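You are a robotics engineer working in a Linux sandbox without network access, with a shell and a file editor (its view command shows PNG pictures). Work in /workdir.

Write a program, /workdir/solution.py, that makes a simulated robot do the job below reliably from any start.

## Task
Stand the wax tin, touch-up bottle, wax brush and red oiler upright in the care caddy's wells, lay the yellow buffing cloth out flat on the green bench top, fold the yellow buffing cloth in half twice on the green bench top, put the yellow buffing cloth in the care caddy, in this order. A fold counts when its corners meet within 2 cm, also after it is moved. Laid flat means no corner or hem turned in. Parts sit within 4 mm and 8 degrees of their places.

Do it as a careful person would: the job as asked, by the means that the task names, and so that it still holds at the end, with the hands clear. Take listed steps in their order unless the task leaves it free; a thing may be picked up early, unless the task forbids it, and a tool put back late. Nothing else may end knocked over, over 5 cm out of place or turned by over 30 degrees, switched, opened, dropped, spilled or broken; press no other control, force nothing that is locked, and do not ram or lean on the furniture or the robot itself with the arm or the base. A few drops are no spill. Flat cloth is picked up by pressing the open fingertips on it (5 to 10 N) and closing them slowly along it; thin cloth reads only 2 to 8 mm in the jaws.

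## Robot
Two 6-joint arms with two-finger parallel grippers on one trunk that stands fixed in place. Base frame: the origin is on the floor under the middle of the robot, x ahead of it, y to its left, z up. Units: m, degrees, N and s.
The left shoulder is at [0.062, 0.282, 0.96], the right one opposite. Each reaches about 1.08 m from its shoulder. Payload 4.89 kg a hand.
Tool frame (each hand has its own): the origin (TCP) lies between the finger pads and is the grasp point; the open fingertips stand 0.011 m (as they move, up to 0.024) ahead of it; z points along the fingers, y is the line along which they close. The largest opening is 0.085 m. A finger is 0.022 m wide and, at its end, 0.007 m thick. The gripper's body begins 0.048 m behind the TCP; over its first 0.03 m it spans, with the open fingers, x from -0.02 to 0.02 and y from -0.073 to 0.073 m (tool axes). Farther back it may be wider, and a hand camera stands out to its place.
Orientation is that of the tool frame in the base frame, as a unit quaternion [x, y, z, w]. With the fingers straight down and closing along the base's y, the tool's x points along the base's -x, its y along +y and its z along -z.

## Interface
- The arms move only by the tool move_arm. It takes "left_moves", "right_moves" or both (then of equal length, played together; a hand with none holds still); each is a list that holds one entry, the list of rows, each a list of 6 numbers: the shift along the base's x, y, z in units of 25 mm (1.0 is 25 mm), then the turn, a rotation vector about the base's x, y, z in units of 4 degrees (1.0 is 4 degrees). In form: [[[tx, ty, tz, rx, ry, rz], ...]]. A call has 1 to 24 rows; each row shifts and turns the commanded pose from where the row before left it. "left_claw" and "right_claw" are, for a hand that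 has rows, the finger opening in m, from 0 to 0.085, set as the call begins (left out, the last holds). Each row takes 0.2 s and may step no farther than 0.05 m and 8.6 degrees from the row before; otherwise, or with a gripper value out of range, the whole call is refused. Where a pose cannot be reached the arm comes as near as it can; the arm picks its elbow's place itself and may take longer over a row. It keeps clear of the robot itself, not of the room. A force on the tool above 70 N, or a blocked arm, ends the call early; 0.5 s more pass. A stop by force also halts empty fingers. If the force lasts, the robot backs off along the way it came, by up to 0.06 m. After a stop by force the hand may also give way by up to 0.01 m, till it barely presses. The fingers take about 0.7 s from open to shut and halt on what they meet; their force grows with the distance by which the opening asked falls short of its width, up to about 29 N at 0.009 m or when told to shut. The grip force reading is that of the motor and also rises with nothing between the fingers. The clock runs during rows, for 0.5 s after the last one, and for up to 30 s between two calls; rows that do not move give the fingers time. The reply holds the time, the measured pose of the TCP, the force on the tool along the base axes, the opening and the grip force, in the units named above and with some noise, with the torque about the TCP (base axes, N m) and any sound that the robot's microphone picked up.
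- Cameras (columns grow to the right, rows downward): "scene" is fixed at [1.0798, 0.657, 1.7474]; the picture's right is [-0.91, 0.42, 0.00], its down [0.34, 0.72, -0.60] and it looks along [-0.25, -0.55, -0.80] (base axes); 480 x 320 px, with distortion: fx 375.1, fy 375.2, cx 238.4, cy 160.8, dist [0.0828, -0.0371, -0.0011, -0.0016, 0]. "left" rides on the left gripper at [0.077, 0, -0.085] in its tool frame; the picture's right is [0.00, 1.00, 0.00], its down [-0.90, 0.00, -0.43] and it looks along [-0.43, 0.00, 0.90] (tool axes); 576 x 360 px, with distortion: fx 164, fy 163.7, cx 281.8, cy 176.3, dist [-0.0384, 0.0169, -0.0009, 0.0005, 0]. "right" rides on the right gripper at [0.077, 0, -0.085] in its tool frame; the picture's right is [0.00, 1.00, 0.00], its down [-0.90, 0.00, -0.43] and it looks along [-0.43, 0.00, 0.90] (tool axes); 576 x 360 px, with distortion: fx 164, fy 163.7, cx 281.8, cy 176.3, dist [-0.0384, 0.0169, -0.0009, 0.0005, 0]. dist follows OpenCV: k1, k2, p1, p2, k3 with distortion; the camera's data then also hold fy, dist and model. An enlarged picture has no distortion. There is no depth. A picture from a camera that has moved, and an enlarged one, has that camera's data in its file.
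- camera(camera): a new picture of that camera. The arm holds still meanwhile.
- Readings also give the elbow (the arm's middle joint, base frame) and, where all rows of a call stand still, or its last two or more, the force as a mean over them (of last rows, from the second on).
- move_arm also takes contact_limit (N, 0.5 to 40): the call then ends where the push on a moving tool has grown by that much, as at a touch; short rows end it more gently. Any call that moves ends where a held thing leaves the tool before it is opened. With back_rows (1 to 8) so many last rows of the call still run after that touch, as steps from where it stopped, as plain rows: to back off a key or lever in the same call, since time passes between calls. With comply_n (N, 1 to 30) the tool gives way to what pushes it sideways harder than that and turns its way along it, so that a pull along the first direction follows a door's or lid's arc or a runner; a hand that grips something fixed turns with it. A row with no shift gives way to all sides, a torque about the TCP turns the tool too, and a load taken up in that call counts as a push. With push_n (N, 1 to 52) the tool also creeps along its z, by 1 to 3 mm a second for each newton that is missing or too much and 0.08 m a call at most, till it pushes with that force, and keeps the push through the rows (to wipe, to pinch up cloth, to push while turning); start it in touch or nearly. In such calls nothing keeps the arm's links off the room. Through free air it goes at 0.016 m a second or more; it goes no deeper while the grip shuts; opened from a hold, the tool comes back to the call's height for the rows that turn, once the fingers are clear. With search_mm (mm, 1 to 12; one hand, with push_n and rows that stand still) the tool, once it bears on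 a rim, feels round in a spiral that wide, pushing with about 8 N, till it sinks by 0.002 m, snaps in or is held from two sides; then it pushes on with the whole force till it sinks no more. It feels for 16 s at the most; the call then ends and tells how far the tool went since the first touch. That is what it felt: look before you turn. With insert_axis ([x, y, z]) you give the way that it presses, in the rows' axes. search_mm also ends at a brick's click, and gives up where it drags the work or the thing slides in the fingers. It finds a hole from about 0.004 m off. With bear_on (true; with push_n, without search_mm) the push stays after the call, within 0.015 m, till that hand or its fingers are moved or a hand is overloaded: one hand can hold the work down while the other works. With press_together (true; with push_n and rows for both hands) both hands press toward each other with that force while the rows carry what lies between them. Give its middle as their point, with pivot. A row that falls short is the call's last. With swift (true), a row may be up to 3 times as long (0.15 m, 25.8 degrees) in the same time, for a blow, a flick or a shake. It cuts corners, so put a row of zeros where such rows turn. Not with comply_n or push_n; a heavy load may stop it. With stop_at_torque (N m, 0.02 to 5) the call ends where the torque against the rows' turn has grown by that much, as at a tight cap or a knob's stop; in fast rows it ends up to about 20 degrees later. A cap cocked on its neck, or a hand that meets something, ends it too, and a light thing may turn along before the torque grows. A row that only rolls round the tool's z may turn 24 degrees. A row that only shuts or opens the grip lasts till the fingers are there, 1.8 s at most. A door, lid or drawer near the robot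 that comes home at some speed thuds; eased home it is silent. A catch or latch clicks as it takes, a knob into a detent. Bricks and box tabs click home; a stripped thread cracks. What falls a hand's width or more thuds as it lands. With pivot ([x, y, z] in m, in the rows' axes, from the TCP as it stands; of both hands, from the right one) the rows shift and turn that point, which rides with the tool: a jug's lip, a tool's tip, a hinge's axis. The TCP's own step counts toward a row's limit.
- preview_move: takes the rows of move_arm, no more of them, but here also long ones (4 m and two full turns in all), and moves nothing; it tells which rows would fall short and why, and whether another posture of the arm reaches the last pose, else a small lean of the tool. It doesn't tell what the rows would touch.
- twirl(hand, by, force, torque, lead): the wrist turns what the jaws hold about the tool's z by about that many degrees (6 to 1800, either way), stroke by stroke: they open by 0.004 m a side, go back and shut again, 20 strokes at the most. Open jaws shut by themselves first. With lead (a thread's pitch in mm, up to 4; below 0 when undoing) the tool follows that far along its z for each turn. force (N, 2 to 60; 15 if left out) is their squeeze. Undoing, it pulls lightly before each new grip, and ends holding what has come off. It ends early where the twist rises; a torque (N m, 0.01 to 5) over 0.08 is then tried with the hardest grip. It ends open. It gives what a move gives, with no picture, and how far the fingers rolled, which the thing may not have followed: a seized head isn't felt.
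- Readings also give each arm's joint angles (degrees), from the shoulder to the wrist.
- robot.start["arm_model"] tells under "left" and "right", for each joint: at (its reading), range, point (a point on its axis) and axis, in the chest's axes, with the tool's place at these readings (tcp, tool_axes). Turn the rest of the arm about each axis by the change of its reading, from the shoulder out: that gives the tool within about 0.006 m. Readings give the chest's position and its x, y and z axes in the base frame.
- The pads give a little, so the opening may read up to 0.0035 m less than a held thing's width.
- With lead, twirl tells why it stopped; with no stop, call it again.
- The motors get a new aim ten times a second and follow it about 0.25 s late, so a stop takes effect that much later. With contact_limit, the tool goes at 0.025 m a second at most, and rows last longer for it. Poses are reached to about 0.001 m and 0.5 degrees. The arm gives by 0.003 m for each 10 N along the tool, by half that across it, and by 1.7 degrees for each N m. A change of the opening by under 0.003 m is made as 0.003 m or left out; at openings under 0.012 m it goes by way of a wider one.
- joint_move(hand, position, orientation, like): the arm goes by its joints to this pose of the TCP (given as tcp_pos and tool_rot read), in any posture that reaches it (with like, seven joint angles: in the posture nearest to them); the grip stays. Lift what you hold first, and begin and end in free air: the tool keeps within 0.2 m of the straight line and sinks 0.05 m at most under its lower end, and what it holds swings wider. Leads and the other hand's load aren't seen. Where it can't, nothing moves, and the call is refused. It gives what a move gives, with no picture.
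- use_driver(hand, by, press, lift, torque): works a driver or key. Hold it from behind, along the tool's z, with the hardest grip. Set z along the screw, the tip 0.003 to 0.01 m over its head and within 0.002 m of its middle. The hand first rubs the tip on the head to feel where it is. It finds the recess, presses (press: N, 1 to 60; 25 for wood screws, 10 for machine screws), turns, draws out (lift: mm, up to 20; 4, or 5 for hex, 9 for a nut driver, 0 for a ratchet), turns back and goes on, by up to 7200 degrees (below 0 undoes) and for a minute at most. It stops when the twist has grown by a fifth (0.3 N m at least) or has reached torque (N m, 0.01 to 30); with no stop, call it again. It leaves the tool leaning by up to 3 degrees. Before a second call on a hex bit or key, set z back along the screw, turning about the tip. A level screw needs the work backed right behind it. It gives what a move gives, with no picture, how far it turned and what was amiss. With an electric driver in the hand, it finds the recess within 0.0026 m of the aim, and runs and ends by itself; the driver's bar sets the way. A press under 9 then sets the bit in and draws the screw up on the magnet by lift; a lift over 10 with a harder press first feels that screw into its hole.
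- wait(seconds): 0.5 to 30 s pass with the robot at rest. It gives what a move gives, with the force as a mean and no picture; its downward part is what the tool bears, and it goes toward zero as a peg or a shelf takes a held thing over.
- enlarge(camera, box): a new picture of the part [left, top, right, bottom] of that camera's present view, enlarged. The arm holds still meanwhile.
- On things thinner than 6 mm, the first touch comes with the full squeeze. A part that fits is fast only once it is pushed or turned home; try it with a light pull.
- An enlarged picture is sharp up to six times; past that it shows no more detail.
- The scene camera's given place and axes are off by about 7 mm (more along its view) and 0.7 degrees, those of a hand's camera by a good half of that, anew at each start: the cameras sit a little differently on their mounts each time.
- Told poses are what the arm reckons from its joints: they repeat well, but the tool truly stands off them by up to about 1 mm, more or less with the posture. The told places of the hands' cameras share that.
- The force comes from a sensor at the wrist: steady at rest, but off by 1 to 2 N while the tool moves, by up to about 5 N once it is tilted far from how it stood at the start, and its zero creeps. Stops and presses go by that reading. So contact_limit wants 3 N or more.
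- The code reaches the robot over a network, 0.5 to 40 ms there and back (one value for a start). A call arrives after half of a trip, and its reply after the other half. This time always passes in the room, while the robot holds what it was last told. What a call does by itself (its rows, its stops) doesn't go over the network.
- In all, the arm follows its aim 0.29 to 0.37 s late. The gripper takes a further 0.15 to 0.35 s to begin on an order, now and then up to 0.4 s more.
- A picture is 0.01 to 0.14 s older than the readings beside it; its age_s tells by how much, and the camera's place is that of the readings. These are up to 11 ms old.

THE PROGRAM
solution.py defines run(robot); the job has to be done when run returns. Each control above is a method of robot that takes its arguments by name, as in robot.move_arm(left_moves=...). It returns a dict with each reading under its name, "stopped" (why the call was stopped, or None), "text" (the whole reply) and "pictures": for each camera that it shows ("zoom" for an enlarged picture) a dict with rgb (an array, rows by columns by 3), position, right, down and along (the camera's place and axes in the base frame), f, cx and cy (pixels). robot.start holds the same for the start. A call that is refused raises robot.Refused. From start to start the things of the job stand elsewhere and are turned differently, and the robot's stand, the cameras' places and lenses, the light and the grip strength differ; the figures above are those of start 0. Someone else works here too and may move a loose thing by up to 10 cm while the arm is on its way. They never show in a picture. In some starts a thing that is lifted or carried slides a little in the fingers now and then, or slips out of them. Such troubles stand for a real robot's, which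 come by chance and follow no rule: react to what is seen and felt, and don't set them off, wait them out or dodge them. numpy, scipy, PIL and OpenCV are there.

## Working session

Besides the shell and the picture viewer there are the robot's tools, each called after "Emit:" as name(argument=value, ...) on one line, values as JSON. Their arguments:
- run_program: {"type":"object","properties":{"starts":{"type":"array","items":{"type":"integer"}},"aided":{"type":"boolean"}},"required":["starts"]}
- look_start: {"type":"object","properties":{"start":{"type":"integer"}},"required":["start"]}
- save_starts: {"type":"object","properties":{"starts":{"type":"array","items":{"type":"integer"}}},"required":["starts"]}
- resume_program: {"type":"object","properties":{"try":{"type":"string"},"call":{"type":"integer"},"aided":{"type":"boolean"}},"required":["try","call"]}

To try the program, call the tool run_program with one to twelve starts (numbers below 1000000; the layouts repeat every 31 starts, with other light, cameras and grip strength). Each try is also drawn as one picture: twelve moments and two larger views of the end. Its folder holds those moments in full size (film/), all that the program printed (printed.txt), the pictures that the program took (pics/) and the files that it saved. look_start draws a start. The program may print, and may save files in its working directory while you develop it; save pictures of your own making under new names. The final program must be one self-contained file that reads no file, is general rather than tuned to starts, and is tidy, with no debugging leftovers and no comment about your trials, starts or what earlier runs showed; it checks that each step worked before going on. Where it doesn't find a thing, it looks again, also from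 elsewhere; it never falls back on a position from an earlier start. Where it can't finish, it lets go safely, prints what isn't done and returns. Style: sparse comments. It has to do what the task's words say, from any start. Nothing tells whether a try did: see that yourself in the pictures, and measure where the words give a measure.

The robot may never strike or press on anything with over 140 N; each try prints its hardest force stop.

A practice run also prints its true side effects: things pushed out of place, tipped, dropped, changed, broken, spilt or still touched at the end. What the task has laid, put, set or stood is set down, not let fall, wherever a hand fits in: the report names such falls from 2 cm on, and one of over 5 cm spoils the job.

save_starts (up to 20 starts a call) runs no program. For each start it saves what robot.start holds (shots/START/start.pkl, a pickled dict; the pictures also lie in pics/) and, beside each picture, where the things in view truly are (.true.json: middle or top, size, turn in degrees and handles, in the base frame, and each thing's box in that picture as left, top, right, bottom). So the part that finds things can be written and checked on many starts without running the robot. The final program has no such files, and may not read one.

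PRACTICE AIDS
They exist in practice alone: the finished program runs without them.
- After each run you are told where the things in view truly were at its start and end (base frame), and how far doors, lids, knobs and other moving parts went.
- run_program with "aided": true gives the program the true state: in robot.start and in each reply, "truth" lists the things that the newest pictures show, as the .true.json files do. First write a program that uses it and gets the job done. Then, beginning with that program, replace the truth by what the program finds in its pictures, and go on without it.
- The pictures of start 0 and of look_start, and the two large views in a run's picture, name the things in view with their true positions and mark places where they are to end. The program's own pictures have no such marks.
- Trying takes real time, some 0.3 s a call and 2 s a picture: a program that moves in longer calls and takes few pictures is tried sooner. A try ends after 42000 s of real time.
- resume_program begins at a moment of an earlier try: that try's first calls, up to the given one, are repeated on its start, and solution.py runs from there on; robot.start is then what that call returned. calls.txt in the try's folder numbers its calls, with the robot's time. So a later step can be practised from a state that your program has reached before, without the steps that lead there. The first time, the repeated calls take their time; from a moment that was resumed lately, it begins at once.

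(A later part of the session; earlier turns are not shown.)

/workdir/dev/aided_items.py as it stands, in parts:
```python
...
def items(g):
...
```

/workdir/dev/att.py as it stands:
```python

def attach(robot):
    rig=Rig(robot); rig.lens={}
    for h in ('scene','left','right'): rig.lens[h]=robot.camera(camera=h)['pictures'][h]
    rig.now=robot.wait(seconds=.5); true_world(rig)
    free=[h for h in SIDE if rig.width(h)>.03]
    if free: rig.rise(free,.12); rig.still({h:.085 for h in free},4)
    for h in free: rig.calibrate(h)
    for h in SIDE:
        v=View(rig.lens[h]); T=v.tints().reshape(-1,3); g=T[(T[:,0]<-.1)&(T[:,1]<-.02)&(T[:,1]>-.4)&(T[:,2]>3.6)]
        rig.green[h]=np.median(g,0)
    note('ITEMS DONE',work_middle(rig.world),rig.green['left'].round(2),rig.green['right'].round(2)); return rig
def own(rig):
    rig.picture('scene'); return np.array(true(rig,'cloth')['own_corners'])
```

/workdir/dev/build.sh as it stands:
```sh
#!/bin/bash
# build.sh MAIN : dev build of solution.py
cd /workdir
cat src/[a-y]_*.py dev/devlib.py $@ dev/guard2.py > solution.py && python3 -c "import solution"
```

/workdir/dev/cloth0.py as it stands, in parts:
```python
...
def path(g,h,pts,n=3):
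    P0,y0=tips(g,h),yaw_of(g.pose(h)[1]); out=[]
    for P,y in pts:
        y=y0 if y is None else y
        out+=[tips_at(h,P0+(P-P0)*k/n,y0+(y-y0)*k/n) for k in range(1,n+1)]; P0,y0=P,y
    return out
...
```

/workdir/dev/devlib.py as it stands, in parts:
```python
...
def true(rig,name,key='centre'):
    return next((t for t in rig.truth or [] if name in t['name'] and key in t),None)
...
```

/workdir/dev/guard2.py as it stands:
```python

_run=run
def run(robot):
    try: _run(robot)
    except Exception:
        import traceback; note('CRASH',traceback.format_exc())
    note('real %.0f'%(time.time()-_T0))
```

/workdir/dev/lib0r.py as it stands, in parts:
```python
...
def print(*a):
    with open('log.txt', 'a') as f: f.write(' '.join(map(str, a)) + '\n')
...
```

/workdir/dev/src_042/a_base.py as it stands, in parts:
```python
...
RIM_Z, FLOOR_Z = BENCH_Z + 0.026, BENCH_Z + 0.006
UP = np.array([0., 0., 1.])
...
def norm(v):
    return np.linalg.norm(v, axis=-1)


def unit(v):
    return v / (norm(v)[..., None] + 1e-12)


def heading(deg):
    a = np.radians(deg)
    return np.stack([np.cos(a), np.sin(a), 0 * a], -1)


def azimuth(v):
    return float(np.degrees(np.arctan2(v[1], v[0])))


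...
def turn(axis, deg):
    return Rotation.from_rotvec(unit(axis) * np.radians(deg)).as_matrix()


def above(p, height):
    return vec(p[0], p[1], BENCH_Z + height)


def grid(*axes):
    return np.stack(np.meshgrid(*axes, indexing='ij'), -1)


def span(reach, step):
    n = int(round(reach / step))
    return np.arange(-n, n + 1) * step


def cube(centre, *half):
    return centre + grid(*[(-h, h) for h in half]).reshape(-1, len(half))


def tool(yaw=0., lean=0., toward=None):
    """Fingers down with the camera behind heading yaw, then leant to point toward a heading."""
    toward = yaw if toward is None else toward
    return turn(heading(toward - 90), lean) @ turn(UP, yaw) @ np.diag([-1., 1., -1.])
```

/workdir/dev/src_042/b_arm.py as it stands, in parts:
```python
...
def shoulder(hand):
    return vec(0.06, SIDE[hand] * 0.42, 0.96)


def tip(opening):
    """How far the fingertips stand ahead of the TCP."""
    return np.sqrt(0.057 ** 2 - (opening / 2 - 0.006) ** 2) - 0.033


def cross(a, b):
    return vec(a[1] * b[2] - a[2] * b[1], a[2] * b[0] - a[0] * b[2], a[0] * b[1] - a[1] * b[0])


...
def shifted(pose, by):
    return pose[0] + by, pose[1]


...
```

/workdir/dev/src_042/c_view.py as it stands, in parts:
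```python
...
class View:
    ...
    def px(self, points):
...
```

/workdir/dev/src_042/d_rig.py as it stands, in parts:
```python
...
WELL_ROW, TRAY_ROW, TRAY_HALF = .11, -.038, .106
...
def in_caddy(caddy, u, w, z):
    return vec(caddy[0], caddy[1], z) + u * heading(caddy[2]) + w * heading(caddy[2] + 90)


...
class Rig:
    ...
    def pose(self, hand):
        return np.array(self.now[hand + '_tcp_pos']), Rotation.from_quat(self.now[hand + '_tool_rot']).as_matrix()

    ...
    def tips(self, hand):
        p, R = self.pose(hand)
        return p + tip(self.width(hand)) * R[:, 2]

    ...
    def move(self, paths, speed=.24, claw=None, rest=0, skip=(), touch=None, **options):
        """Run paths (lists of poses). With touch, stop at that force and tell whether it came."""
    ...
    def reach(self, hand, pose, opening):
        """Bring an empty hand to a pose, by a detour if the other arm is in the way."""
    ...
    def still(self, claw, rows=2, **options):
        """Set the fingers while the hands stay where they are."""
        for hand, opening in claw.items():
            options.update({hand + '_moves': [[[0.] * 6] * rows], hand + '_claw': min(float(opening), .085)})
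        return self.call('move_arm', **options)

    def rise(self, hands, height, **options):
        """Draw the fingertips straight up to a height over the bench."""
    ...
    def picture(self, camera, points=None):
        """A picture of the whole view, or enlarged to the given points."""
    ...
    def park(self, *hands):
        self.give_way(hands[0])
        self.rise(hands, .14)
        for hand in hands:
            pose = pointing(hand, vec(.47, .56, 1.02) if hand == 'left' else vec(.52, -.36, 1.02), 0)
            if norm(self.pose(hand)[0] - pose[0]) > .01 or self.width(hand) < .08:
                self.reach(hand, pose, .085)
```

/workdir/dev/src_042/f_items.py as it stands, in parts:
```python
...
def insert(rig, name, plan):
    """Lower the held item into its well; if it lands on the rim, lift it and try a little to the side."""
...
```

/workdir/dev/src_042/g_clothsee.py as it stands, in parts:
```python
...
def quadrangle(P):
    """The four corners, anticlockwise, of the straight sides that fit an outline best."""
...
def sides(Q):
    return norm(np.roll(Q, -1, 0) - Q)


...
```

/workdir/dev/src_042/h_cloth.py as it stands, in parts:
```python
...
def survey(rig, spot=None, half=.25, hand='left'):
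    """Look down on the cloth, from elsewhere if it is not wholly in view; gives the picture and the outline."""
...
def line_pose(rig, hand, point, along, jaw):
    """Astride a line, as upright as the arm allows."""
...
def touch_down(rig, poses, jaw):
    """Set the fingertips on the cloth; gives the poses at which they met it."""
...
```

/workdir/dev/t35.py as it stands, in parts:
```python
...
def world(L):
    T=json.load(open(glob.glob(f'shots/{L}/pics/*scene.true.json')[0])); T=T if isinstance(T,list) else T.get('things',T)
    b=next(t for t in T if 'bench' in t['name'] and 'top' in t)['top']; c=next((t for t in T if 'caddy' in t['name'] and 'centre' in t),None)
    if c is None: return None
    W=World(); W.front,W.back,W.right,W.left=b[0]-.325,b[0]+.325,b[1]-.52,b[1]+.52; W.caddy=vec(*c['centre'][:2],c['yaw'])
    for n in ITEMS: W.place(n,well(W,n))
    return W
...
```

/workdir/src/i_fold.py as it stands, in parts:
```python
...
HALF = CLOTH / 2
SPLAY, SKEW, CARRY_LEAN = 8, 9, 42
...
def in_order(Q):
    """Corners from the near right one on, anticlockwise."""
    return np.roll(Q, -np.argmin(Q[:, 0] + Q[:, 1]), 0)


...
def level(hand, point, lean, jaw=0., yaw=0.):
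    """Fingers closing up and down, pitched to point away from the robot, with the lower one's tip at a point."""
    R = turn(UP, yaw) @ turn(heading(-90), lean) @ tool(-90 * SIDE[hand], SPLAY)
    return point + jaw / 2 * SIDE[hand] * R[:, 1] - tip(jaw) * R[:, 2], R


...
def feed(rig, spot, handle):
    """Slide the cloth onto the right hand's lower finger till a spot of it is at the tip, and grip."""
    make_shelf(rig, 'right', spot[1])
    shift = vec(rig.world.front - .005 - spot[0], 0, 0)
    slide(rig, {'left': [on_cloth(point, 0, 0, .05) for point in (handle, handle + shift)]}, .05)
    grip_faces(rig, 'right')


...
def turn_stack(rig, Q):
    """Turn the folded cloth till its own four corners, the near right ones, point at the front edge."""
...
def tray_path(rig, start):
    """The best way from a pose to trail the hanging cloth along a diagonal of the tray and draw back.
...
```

View /workdir/dev/m.png

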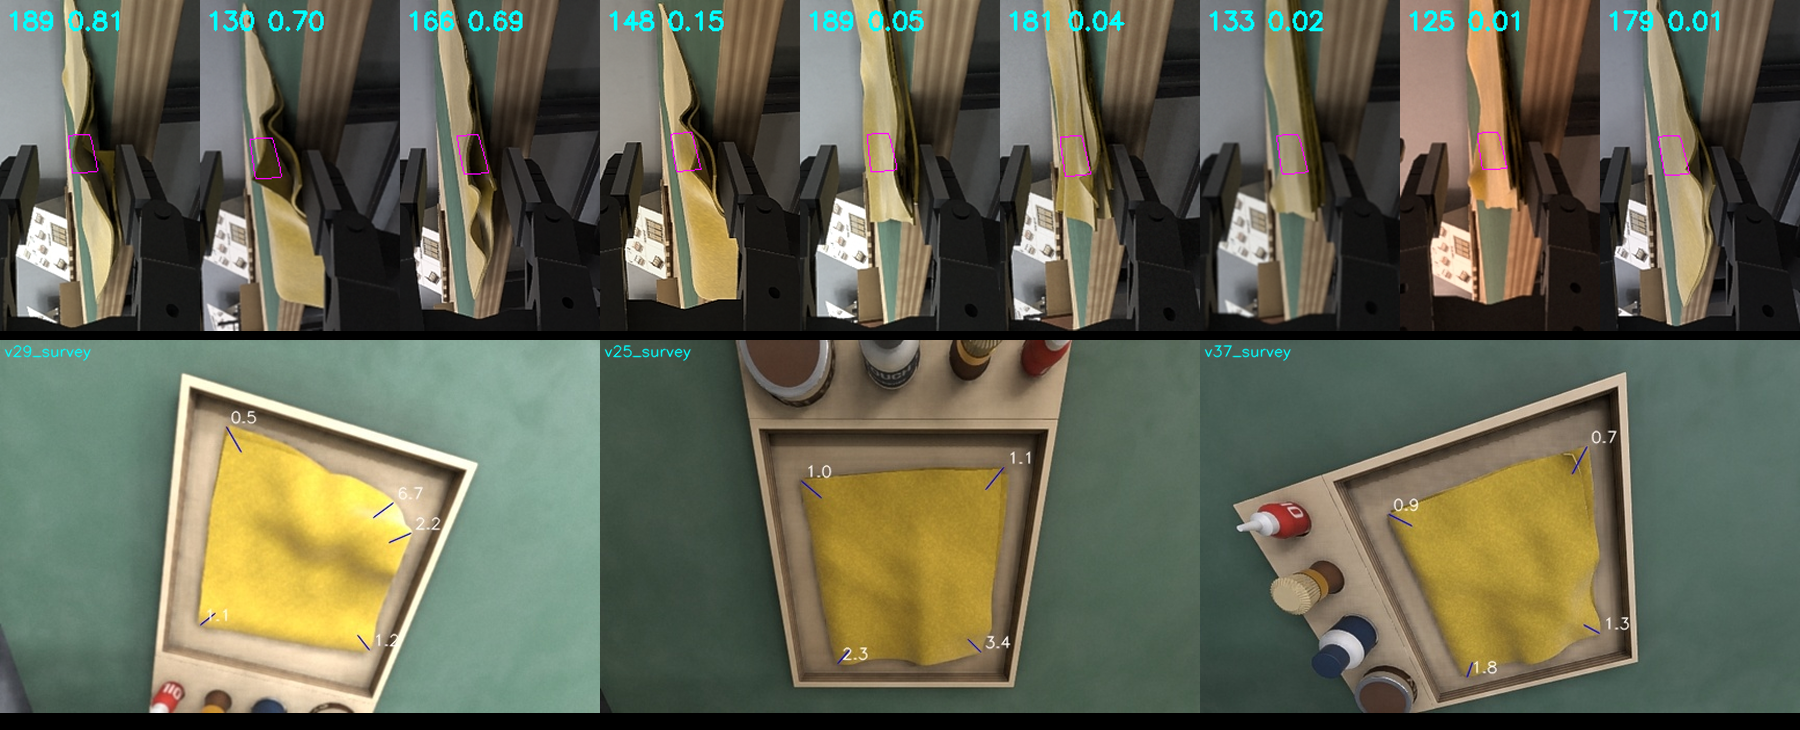

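```bash
cd /workdir && cat dev/x15.py dev/x16.py dev/x17.py; grep -n -A14 "STEP stow 387" runs/042_start182/log.txt | cut -c1-120 | head -8; sed -n 387,412p runs/042_start182/calls.txt | tr '\n' ';'; grep "STEP stow" runs/042_start1{76,79,78,87}/log.txt
```

```text
def snap(rig,h=.13):
    c=rig.tips('right'); c[2]=max(c[2]-.11,.8)
    keep(rig.picture('scene',cube(c,h*.7,h*.7,.1)),tag='snap'); keep(rig.picture('left',cube(c,h*.7,h*.7,.11)),tag='snap')
def top(rig):
    v=survey(rig,in_caddy(rig.world.caddy,0,TRAY_ROW,BENCH_Z),.16,'right')[0]; C=np.array(true(rig,'cloth')['own_corners']); P=outline(v,.012); M=P.mean(0); misfit(P,HALF,HALF)
    note('SPREAD %.0f'%(1000*norm(C[:,None]-C).max()))
    a=azimuth(C.mean(0)-M)+45; g=grid(span(.115,.0008),span(.115,.0008)); P=M+g[...,:1]*heading(a)+g[...,1:]*heading(a+90)
    uv=v.px(P).astype(np.float32); im=cv2.remap(v.rgb,uv[...,0],uv[...,1],cv2.INTER_CUBIC)[...,::-1]; cv2.imwrite('top.png',cv2.convertScaleAbs(im,alpha=1.7,beta=-60))
def run(robot):
    rig=attach(robot); y=rig.tips('right')[1]
    rig.park('left')
    rig.move({'right': [level('right', above((rig.world.front + x, y), z), lean) for x, z, lean in ((0, .04, 80), (.03, .14, 50), (.08, .28, CARRY_LEAN))]}, .12)
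    path = tray_path(rig, rig.pose('right'))
    rig.move({'right': path[:2]}, .15, rest=3)
    rig.move({'right': path[2:5]}, .1)
    rig.still({'right': .03}, 4)
    rig.move({'right': path[5:]}, .1, skip=['caddy']); top(rig)

OUT=[]
def rect(rig,tag):
    M=in_caddy(rig.world.caddy,0,TRAY_ROW,.752); v=rig.picture('scene',cube(M,.13,.13,0)); C=np.array(true(rig,'cloth')['own_corners'])
    a=YAW[0]+45; g=grid(span(.112,.0009),span(.112,.0009)); P=M+g[...,:1]*heading(a)+g[...,1:]*heading(a+90)
    uv=v.px(P).astype(np.float32); im=cv2.convertScaleAbs(cv2.remap(v.rgb,uv[...,0],uv[...,1],cv2.INTER_CUBIC)[...,::-1],alpha=1.7,beta=-80)
    cv2.putText(im,tag,(4,14),0,.5,(255,255,255),1); OUT.append(im); n=-len(OUT)%4
    A=OUT+[0*im]*n; cv2.imwrite('top.png',np.vstack([np.hstack(A[i:i+4]) for i in range(0,len(A),4)]))
YAW=[0]
def run(robot):
    rig=attach(robot); y=rig.tips('right')[1]
    rig.park('left')
    rig.move({'right': [level('right', above((rig.world.front + x, y), z), lean) for x, z, lean in ((0, .04, 80), (.03, .14, 50), (.08, .28, CARRY_LEAN))]}, .12)
    path = tray_path(rig, rig.pose('right')); yaw=YAW[0]=azimuth(-path[4][1][:,2])
    half=HALF/np.sqrt(2); H=2*half-.035; end=in_caddy(rig.world.caddy,0,TRAY_ROW,FLOOR_Z)+(H-half-.002)*heading(yaw)+.014*UP
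    def P(back,height,lean=42,tw=0,side=0):
        R=tool(yaw+tw-90,lean,yaw+tw+180); return end-back*heading(yaw)+side*heading(yaw+90)+height*UP-tip(0)*R[:,2],R
    def go(*stops,v=.1,rest=0): rig.move({'right':[P(*s) for s in stops]},v,rest=rest,skip=['caddy'])
    def swift(*stops): rig.call('move_arm',right_moves=[rig.rows([rig.pose('right')]+[P(*s) for s in stops]).tolist()],swift=True)
    rig.move({'right': path[:1]}, .15)
    for tag,f in variants(go,swift,H):
        try: go((H-.02,H+.02,CARRY_LEAN),v=.2,rest=3); f(); go((0,0,35)); rect(rig,tag)
        except Trouble as t: note(tag,t)
        go((.1,H+.06,CARRY_LEAN),v=.2)
def variants(go,swift,H):
    def j(b,h,t=0,l=42,d=0): return ('b%d h%d t%d l%d d%d'%(b*1000,h*1000,t,l,d*1000),lambda:go((H-.02,H+.02,42,t),(H-.06,H-.04,42,t),(b,h,l,t,d),(.06,.055,35,t/2)))
    return [j(.13,.075),j(.155,.075),j(.11,.08),j(.13,.075,-15),j(.13,.08,0,15),j(.11,.09,0,0),j(.13,.1,0,42,-.03),j(.13,.075)]
133:STEP stow 387
134-   shape [172. 172. 175. 174.] blunt 6 skew 9 area 0.265
135-   slide {'left': (np.float64(3.0), 1.1, 0)}
136-   slid {'left': [0.6, -0.3, 3.3]}
137-   cloth [[557, 47, 4], [563, 46, 2], [562, 44, 0], [559, 42, 4]] 0.27 top 17 t=620/1148
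138-   level grip 0.0039
139-   cloth [[652, 47, 306], [654, 47, 302], [653, 44, 302], [655, 42, 304]] 0.11 top 306 t=630/1189
140-   tray way -45 (571) lean 35
387 605.7 s enlarge;388 608.9 s move_arm;389 611.1 s move_arm;390 612.1 s move_arm;391 613.8 s move_arm;392 615.0 s move_arm;393 616.4 s move_arm;394 618.4 s move_arm;395 619.8 s move_arm;396 619.8 s camera;397 619.8 s enlarge;398 622.0 s move_arm;399 623.0 s move_arm;400 626.2 s move_arm;401 629.6 s move_arm;402 629.7 s camera;403 634.3 s move_arm;404 638.5 s move_arm;405 638.6 s camera;406 640.4 s move_arm;407 642.4 s move_arm;408 646.2 s move_arm;409 646.3 s enlarge;410 647.7 s move_arm;411 649.1 s move_arm;412 651.1 s move_arm;runs/042_start176/log.txt:STEP stow 359
runs/042_start179/log.txt:STEP stow 511
runs/042_start178/log.txt:STEP stow 856
runs/042_start187/log.txt:STEP stow 960
```

```bash
cd /workdir && cat > dev/x19.py <<'EOF'

OUT=[]; YAW=[0]; COLS=[6]
def add(im,tag):
    s=300/max(im.shape[:2]); im=cv2.resize(im,None,fx=s,fy=s,interpolation=cv2.INTER_AREA); c=np.zeros((300,300,3),np.uint8); c[:im.shape[0],:im.shape[1]]=im[:300,:300]
    cv2.putText(c,tag,(4,14),0,.5,(255,255,255),1); OUT.append(c); n=COLS[0]; A=OUT+[0*c]*(-len(OUT)%n); cv2.imwrite('top.png',np.vstack([np.hstack(A[i:i+n]) for i in range(0,len(A),n)]))
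def snap(rig,tag):
    c=rig.tips('right'); M=in_caddy(rig.world.caddy,0,TRAY_ROW,.75); pts=np.vstack([c,cube(M,.07,.07,0),cube((c+M)/2,.07,.07,0)])
    for cam in('scene','left'): add(cv2.convertScaleAbs(rig.picture(cam,pts).rgb[...,::-1],alpha=1.4,beta=-30),tag)
def rect(rig,tag):
    M=in_caddy(rig.world.caddy,0,TRAY_ROW,.752); v=rig.picture('scene',cube(M,.13,.13,0)); t=true(rig,'cloth')
    a=YAW[0]+45; g=grid(span(.112,.00075),span(.112,.00075)); P=M+g[...,:1]*heading(a)+g[...,1:]*heading(a+90)
    uv=v.px(P).astype(np.float32); add(cv2.convertScaleAbs(cv2.remap(v.rgb,uv[...,0],uv[...,1],cv2.INTER_CUBIC)[...,::-1],alpha=1.7,beta=-80),tag+' top%d'%round(1000*t['top_z']-740))
def run(robot):
    rig=attach(robot); yaw=YAW[0]=azimuth(-rig.pose('right')[1][:,2]); M=in_caddy(rig.world.caddy,0,TRAY_ROW,FLOOR_Z)
    half=HALF/np.sqrt(2); H=2*half-.035; end=M+(H-half-.002)*heading(yaw)+.014*UP
    for d in np.arange(.24,.5,.03):
        with suppress(Trouble):
            w=M+d*unit((shoulder('left')-M)*(1,1,0))+.12*UP; rig.reach('left',(w,tool(azimuth(M-w),70)),.085); break
    def P(back,height,lean=42,tw=0,side=0,roll=0):
        R=tool(yaw+tw-90,lean,yaw+tw+180); R=R@turn(UP,roll); return end-back*heading(yaw)+side*heading(yaw+90)+height*UP-tip(0)*R[:,2],R
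    def go(*stops,v=.1,rest=0): rig.move({'right':[P(*s) for s in stops]},v,rest=rest,skip=['caddy'])
    play(rig,go,H)
EOF
cat > dev/x20.py <<'EOF'
def play(rig,go,H):
    snap(rig,'hang')
    for s in((H-.06,H-.04),(H-.062,.125),(H-.064,.1),(H-.065,.075),(.06,.055,35)):
        go(s); snap(rig,str(np.round(s,3)))
    go((0,0,35)); snap(rig,'end'); rect(rig,'')
    add(rig.picture('right').rgb[...,::-1].copy(),'own')
EOF
bash dev/build.sh dev/att.py dev/x19.py dev/x20.py
```

```text
(no output)
```

Emit:
resume_program(try="042_start182", call=403, aided=true)

```text
start 182: the program ran to its end; ended at 650 s after 30 calls; force stops 0; side effects: ck cloth is still touched; picture: runs/044_start182/film.png
truly, at the start (base frame, m): care caddy middle [0.806, -0.357, 0.753], turned -104.0 degrees; small wax tin middle [0.822, -0.093, 0.76], turned 13.0 degrees; touch-up bottle middle [0.774, 0.188, 0.783], turned 59.0 degrees; wax brush middle [0.851, 0.023, 0.782], turned -12.0 degrees; red oiler middle [0.894, -0.078, 0.782], turned -155.0 degrees; yellow buffing cloth middle [0.905, 0.187, 0.762], its own corners [[0.848, 0.184, 0.741], [0.898, 0.104, 0.741], [0.845, 0.149, 0.759], [0.899, 0.318, 0.741]], 18% lying open; green bench top top [0.92, -0.125, 0.74], turned -90.0 degrees; care caddy top [0.769, -0.348, 0.746], turned -104.0 degrees
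truly, at the end (base frame, m): care caddy middle [0.806, -0.357, 0.753], turned -104.0 degrees; small wax tin middle [0.931, -0.31, 0.766], turned 7.0 degrees; touch-up bottle middle [0.915, -0.376, 0.789], turned 71.0 degrees; wax brush middle [0.902, -0.427, 0.788], turned 17.0 degrees; red oiler middle [0.89, -0.472, 0.788], turned -122.0 degrees; yellow buffing cloth middle [0.762, -0.35, 0.753], its own corners [[0.68, -0.393, 0.789], [0.682, -0.394, 0.785], [0.682, -0.397, 0.785], [0.684, -0.396, 0.787]], 24% lying open; green bench top top [0.92, -0.125, 0.74], turned -90.0 degrees; care caddy top [0.769, -0.348, 0.746], turned -104.0 degrees
```

View /workdir/runs/044_start182/top.png

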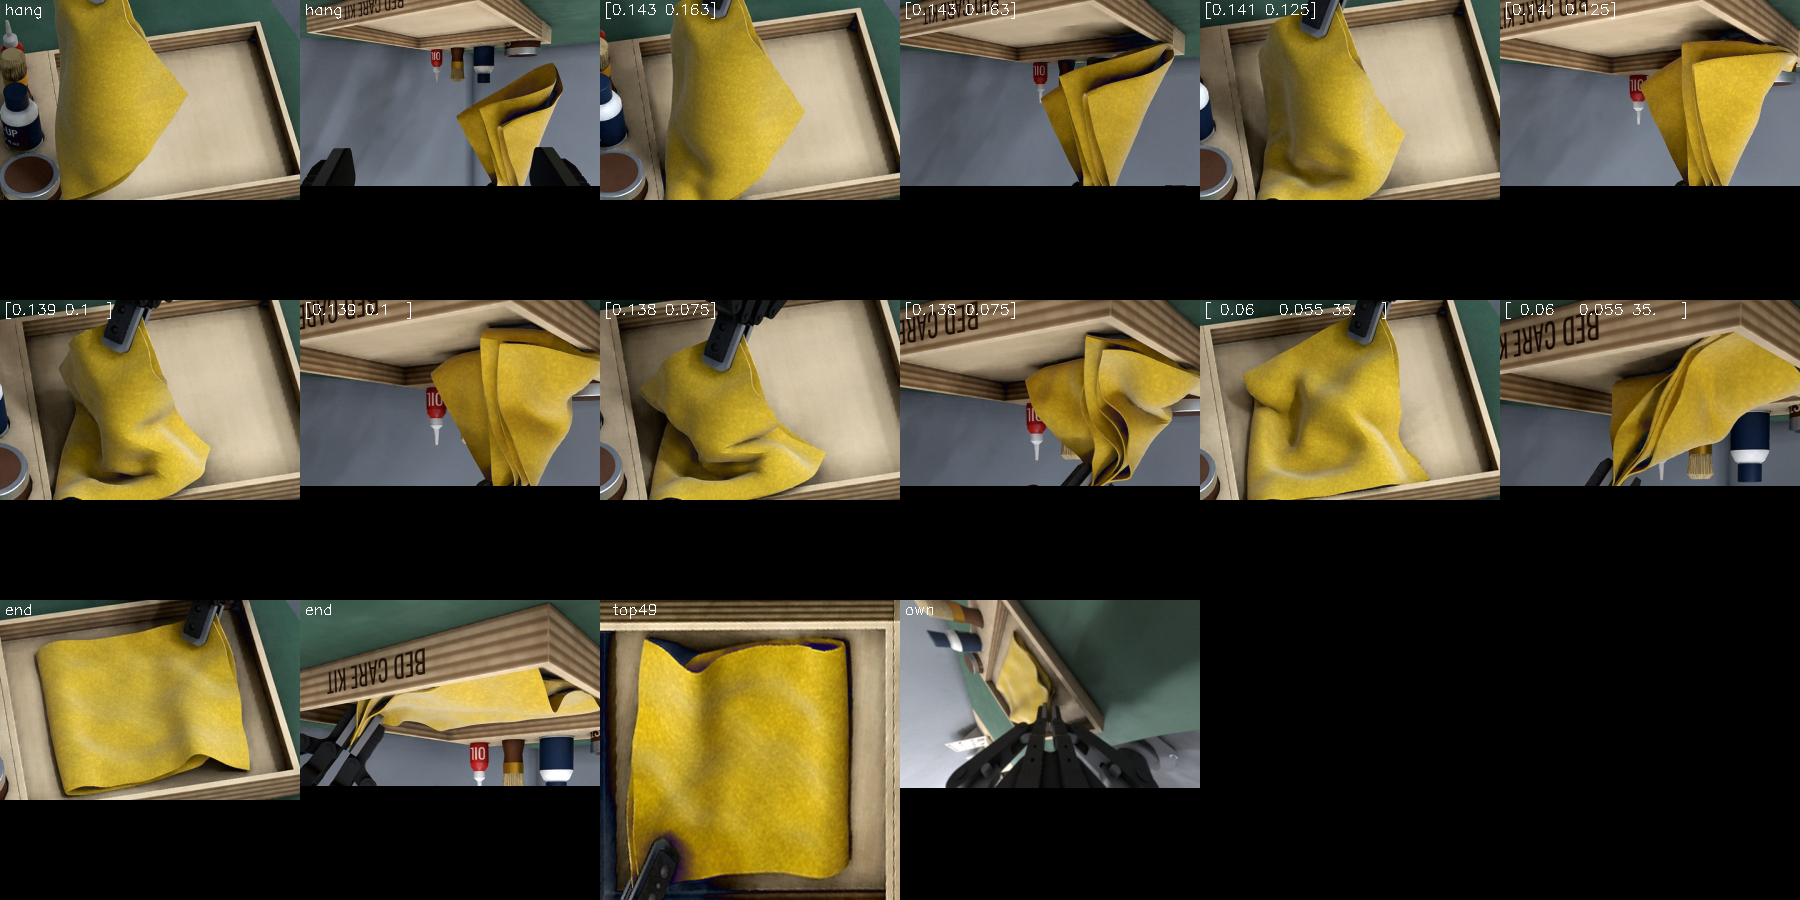

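```bash
cd /workdir && cat > dev/x20.py <<'EOF'
def play(rig,go,H):
    V=dict(
     tw=[(H-.02,H+.02,42,-35),(H-.06,H-.04,42,-35),(.14,.1,42,-35),(.125,.078,42,10)],
     side=[(H-.05,H-.04,42,0,-.02),(.135,.1,42,0,-.045),(.125,.078,42,0,.01)],
     both=[(H-.02,H+.02,42,-25),(H-.05,H-.04,42,-25,-.015),(.135,.1,42,-25,-.035),(.12,.078,42,10,.01)],
     lean=[(H-.06,H-.04,42),(.14,.14,0),(.14,.1,0),(.13,.075,30)],
     roll=[(H-.02,H+.02,42,0,0,30),(H-.06,H-.04,42,0,0,30),(.14,.1,42,0,0,30),(.125,.078,42,0,0,0)],
     back=[(H-.06,H-.04,42),(.18,.125,42),(.19,.085,42)])
    for tag,s in V.items():
        try:
            go((H-.02,H+.02),v=.2,rest=3); go(*s[:-1]); go(s[-1]); snap(rig,tag); go((.06,.055,35),(0,0,35)); rect(rig,tag)
        except Trouble as t: print(tag,t)
        go((.1,H+.06,CARRY_LEAN),v=.2)
EOF
bash dev/build.sh dev/att.py dev/x19.py dev/x20.py
```

```text
(no output)
```

Emit:
resume_program(try="042_start182", call=403, aided=true)

```text
start 182: the program ran to its end; ended at 706 s after 56 calls; force stops 0; side effects: ck cloth is still touched; picture: runs/045_start182/film.png
truly, at the start (base frame, m): care caddy middle [0.806, -0.357, 0.753], turned -104.0 degrees; small wax tin middle [0.822, -0.093, 0.76], turned 13.0 degrees; touch-up bottle middle [0.774, 0.188, 0.783], turned 59.0 degrees; wax brush middle [0.851, 0.023, 0.782], turned -12.0 degrees; red oiler middle [0.894, -0.078, 0.782], turned -155.0 degrees; yellow buffing cloth middle [0.905, 0.187, 0.762], its own corners [[0.848, 0.184, 0.741], [0.898, 0.104, 0.741], [0.845, 0.149, 0.759], [0.899, 0.318, 0.741]], 18% lying open; green bench top top [0.92, -0.125, 0.74], turned -90.0 degrees; care caddy top [0.769, -0.348, 0.746], turned -104.0 degrees
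truly, at the end (base frame, m): care caddy middle [0.806, -0.357, 0.753], turned -104.0 degrees; small wax tin middle [0.931, -0.31, 0.766], turned 7.0 degrees; touch-up bottle middle [0.915, -0.376, 0.789], turned 71.0 degrees; wax brush middle [0.902, -0.427, 0.788], turned 17.0 degrees; red oiler middle [0.89, -0.472, 0.788], turned -122.0 degrees; yellow buffing cloth middle [0.795, -0.329, 0.943], its own corners [[0.764, -0.343, 1.047], [0.766, -0.344, 1.043], [0.766, -0.346, 1.044], [0.768, -0.346, 1.046]], 11% lying open; green bench top top [0.92, -0.125, 0.74], turned -90.0 degrees; care caddy top [0.769, -0.348, 0.746], turned -104.0 degrees
```

View /workdir/runs/045_start182/top.png

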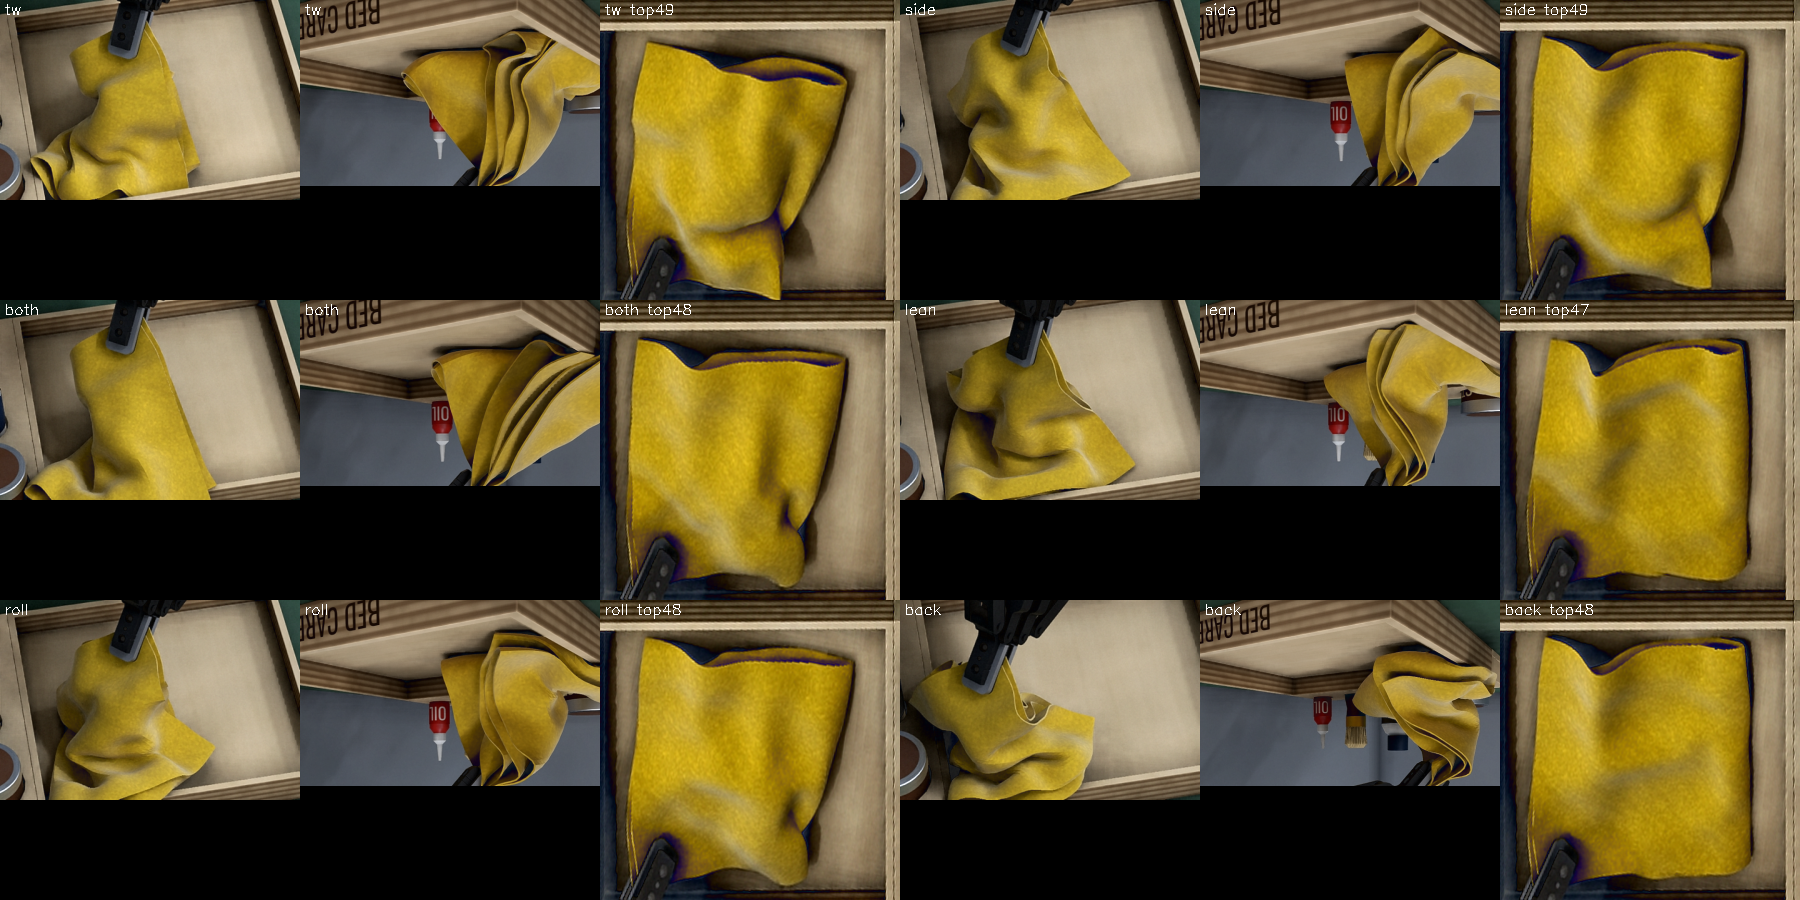

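```bash
cd /workdir
cat > dev/x20.py <<'EOF'
run0=run
def top(rig,tag):
    rig.picture('scene'); t=true(rig,'cloth'); C=np.array(t['own_corners']); print(tag,'top',round(1000*t['top_z']-740),'spread',round(1000*norm(C[:,None]-C).max()))
def crease(rig,Q):
    _,b,c,_=in_order(Q); along=unit(c-b); inward=cross(UP,along)
    for point in (b+.053*along, c-.053*along):
        pose=line_pose(rig,'left',point+.007*inward,inward,.08)
        rig.reach('left',shifted(pose,.07*UP),.08); touch_down(rig,{'left':pose},.08); rig.still({'left':.08},6,push_n=14); top(rig,'press'); rig.rise(['left'],.07); top(rig,'after')
def run(robot):
    rig=attach(robot); rig.world.posts['cloth']=[]
    Q=quadrangle(survey(rig)[1]); top(rig,'before'); print(sides(Q).round(3))
    crease(rig,Q); Q=quadrangle(survey(rig)[1]); print(sides(Q).round(3)); turn_stack(rig,Q); Q=quadrangle(survey(rig)[1]); top(rig,'turned')
    stack = Q[np.argmin(Q[:, 0])]; spot = stack + (.035, .004, 0)
    feed(rig, spot, (stack + 3 * Q.mean(0)) / 4); rig.park('left')
    rig.move({'right': [level('right', above((rig.world.front + x, spot[1]), z), lean) for x, z, lean in ((0, .04, 80), (.03, .14, 50), (.08, .28, CARRY_LEAN))]}, .12)
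    rig.move({'right': tray_path(rig, rig.pose('right'))[:2]}, .15, rest=3); print('hang at',rig.n)
    run0(robot)
def play(rig,go,H):
    snap(rig,'hang'); go((H-.06,H-.04),(H-.064,.1)); snap(rig,'.1'); go((H-.065,.075),(.06,.055,35),(0,0,35)); rect(rig,'')
EOF
bash dev/build.sh dev/att.py dev/x19.py dev/x20.py
```

```text
(no output)
```

Emit:
resume_program(try="042_start182", call=379, aided=true)

```text
start 182: the program ran to its end; ended at 607 s after 17 calls; force stops 0; side effects: none; picture: runs/046_start182/film.png
truly, at the start (base frame, m): care caddy middle [0.806, -0.357, 0.753], turned -104.0 degrees; small wax tin middle [0.822, -0.093, 0.76], turned 13.0 degrees; touch-up bottle middle [0.774, 0.188, 0.783], turned 59.0 degrees; wax brush middle [0.851, 0.023, 0.782], turned -12.0 degrees; red oiler middle [0.894, -0.078, 0.782], turned -155.0 degrees; yellow buffing cloth middle [0.905, 0.187, 0.762], its own corners [[0.848, 0.184, 0.741], [0.898, 0.104, 0.741], [0.845, 0.149, 0.759], [0.899, 0.318, 0.741]], 18% lying open; green bench top top [0.92, -0.125, 0.74], turned -90.0 degrees; care caddy top [0.769, -0.348, 0.746], turned -104.0 degrees
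truly, at the end (base frame, m): care caddy middle [0.806, -0.357, 0.753], turned -104.0 degrees; small wax tin middle [0.931, -0.31, 0.766], turned 7.0 degrees; touch-up bottle middle [0.915, -0.376, 0.789], turned 71.0 degrees; wax brush middle [0.902, -0.427, 0.788], turned 17.0 degrees; red oiler middle [0.89, -0.472, 0.788], turned -122.0 degrees; yellow buffing cloth middle [0.697, 0.055, 0.744], its own corners [[0.616, -0.025, 0.745], [0.62, -0.022, 0.743], [0.621, -0.024, 0.741], [0.621, -0.027, 0.745]], 27% lying open; green bench top top [0.92, -0.125, 0.74], turned -90.0 degrees; care caddy top [0.769, -0.348, 0.746], turned -104.0 degrees
before top 17 spread 6
[0.173 0.17  0.175 0.173]
press top 15 spread 6
```

View /workdir/runs/046_start182/top.png

```text
The path /workdir/runs/046_start182/top.png does not exist. Please provide a valid path.
```

```bash
cd /workdir && tail -8 runs/046_start182/log.txt | cut -c1-250
```

```text
  File "solution.py", line 539, in rise
    self.move(paths, **options)
    ~~~~~~~~~^^^^^^^^^^^^^^^^^^
  File "solution.py", line 507, in move
    raise Trouble(stopped)
<run_path>.Trouble: stopped in row 2 (left hand): the held thing left the tool; the commanded pose is now the measured one

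real 1200
```

```bash
cd /workdir && python3 - <<'EOF'
import sys; sys.path.insert(0,'dev'); from ed import *
sub('dev/x20.py',"touch_down(rig,{'left':pose},.08); rig.still({'left':.08},6,push_n=14); top(rig,'press'); rig.rise(['left'],.07); top(rig,'after')",
"touch_down(rig,{'left':pose},.08); rig.move({'left':[shifted(rig.pose('left'),-.0035*UP)]},.02,rest=8); print(rig.now['left_wrist_force'],rig.tips('left').round(4)); top(rig,'press')\n        with suppress(Trouble): rig.rise(['left'],.07); print('rose')\n        rig.rise(['left'],.07); top(rig,'after'); add(rig.picture('scene',cube(Q.mean(0),.1,.1,0)).rgb[...,::-1].copy(),'')")
EOF
bash dev/build.sh dev/att.py dev/x19.py dev/x20.py
```

```text
(no output)
```

Emit:
resume_program(try="042_start182", call=379, aided=true)

```text
start 182: the program ran to its end; ended at 667 s after 69 calls; force stops 0; side effects: ck cloth is still touched; picture: runs/047_start182/film.png
truly, at the start (base frame, m): care caddy middle [0.806, -0.357, 0.753], turned -104.0 degrees; small wax tin middle [0.822, -0.093, 0.76], turned 13.0 degrees; touch-up bottle middle [0.774, 0.188, 0.783], turned 59.0 degrees; wax brush middle [0.851, 0.023, 0.782], turned -12.0 degrees; red oiler middle [0.894, -0.078, 0.782], turned -155.0 degrees; yellow buffing cloth middle [0.905, 0.187, 0.762], its own corners [[0.848, 0.184, 0.741], [0.898, 0.104, 0.741], [0.845, 0.149, 0.759], [0.899, 0.318, 0.741]], 18% lying open; green bench top top [0.92, -0.125, 0.74], turned -90.0 degrees; care caddy top [0.769, -0.348, 0.746], turned -104.0 degrees
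truly, at the end (base frame, m): care caddy middle [0.806, -0.357, 0.753], turned -104.0 degrees; small wax tin middle [0.931, -0.31, 0.766], turned 7.0 degrees; touch-up bottle middle [0.915, -0.376, 0.789], turned 71.0 degrees; wax brush middle [0.902, -0.427, 0.788], turned 17.0 degrees; red oiler middle [0.89, -0.472, 0.788], turned -122.0 degrees; yellow buffing cloth middle [0.758, -0.351, 0.755], its own corners [[0.68, -0.395, 0.789], [0.682, -0.396, 0.785], [0.682, -0.398, 0.786], [0.684, -0.398, 0.788]], 24% lying open; green bench top top [0.92, -0.125, 0.74], turned -90.0 degrees; care caddy top [0.769, -0.348, 0.746], turned -104.0 degrees
before top 17 spread 6
[0.172 0.17  0.175 0.173]
[-0.5, 0.0, 5.4] [0.7795 0.0304 0.7456]
press top 14 spread 6
rose
after top 16 spread 6
[-1.0, -0.2, 5.2] [0.774  0.0956 0.7451]
press top 14 spread 6
rose
after top 15 spread 6
[0.171 0.171 0.175 0.171]
turned top 15 spread 6
hang at 50
```

View /workdir/runs/047_start182/top.png

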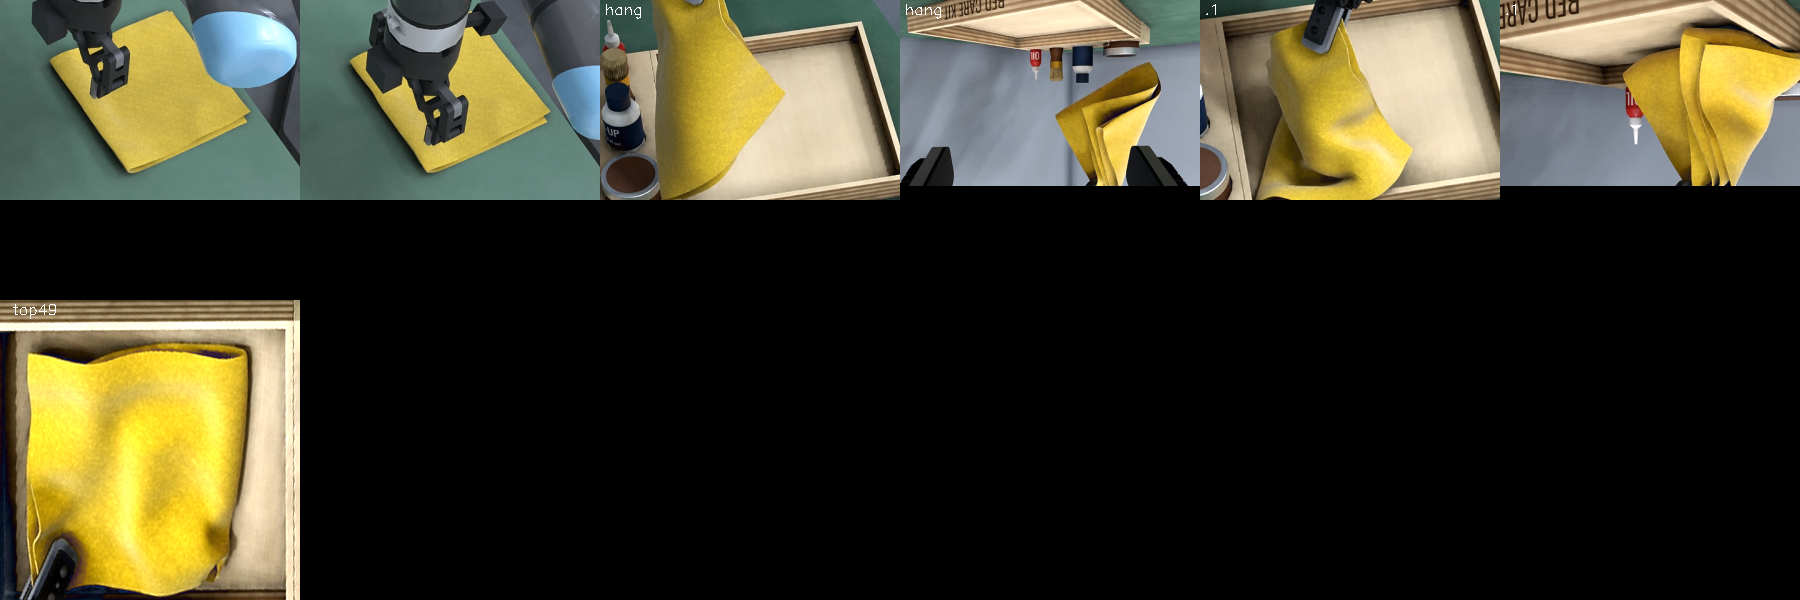

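```bash
cd /workdir && cp dev/x20.py dev/x21.py && cat > dev/x20.py <<'EOF'
def play(rig,go,H):
    go((-.07,H+.04),v=.15); go((-.07,H+.01),rest=3); snap(rig,'hang')
    for s in((-.06,H-.02),(0,H-.04),(.06,.13),(.11,.095),(.15,.06)):
        go(s)
        if s[0]>=0: snap(rig,str(np.round(s,3)))
    go((.165,.03,15)); snap(rig,'end'); rect(rig,'held')
    rig.still({'right':.025},4); rect(rig,'open'); go((.215,.03,15),(.215,.1,15),v=.06); snap(rig,'gone'); rig.park('right'); rect(rig,'free'); print(((own(rig)-(0,0,.74))*1000).round())
EOF
bash dev/build.sh dev/att.py dev/x19.py dev/x20.py
```

```text
(no output)
```

Emit:
resume_program(try="042_start182", call=403, aided=true)

```text
start 182: the program ran to its end; ended at 664 s after 38 calls; force stops 0; side effects: none; picture: runs/048_start182/film.png
truly, at the start (base frame, m): care caddy middle [0.806, -0.357, 0.753], turned -104.0 degrees; small wax tin middle [0.822, -0.093, 0.76], turned 13.0 degrees; touch-up bottle middle [0.774, 0.188, 0.783], turned 59.0 degrees; wax brush middle [0.851, 0.023, 0.782], turned -12.0 degrees; red oiler middle [0.894, -0.078, 0.782], turned -155.0 degrees; yellow buffing cloth middle [0.905, 0.187, 0.762], its own corners [[0.848, 0.184, 0.741], [0.898, 0.104, 0.741], [0.845, 0.149, 0.759], [0.899, 0.318, 0.741]], 18% lying open; green bench top top [0.92, -0.125, 0.74], turned -90.0 degrees; care caddy top [0.769, -0.348, 0.746], turned -104.0 degrees
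truly, at the end (base frame, m): care caddy middle [0.806, -0.357, 0.753], turned -104.0 degrees; small wax tin middle [0.931, -0.31, 0.766], turned 7.0 degrees; touch-up bottle middle [0.915, -0.376, 0.789], turned 71.0 degrees; wax brush middle [0.902, -0.427, 0.788], turned 17.0 degrees; red oiler middle [0.89, -0.472, 0.788], turned -122.0 degrees; yellow buffing cloth middle [0.81, -0.325, 0.76], its own corners [[0.898, -0.263, 0.783], [0.883, -0.27, 0.782], [0.887, -0.284, 0.782], [0.899, -0.27, 0.782]], 19% lying open; green bench top top [0.92, -0.125, 0.74], turned -90.0 degrees; care caddy top [0.769, -0.348, 0.746], turned -104.0 degrees
[[ 898. -263.   43.]
 [ 883. -270.   42.]
 [ 887. -284.   42.]
 [ 899. -270.   42.]]
```

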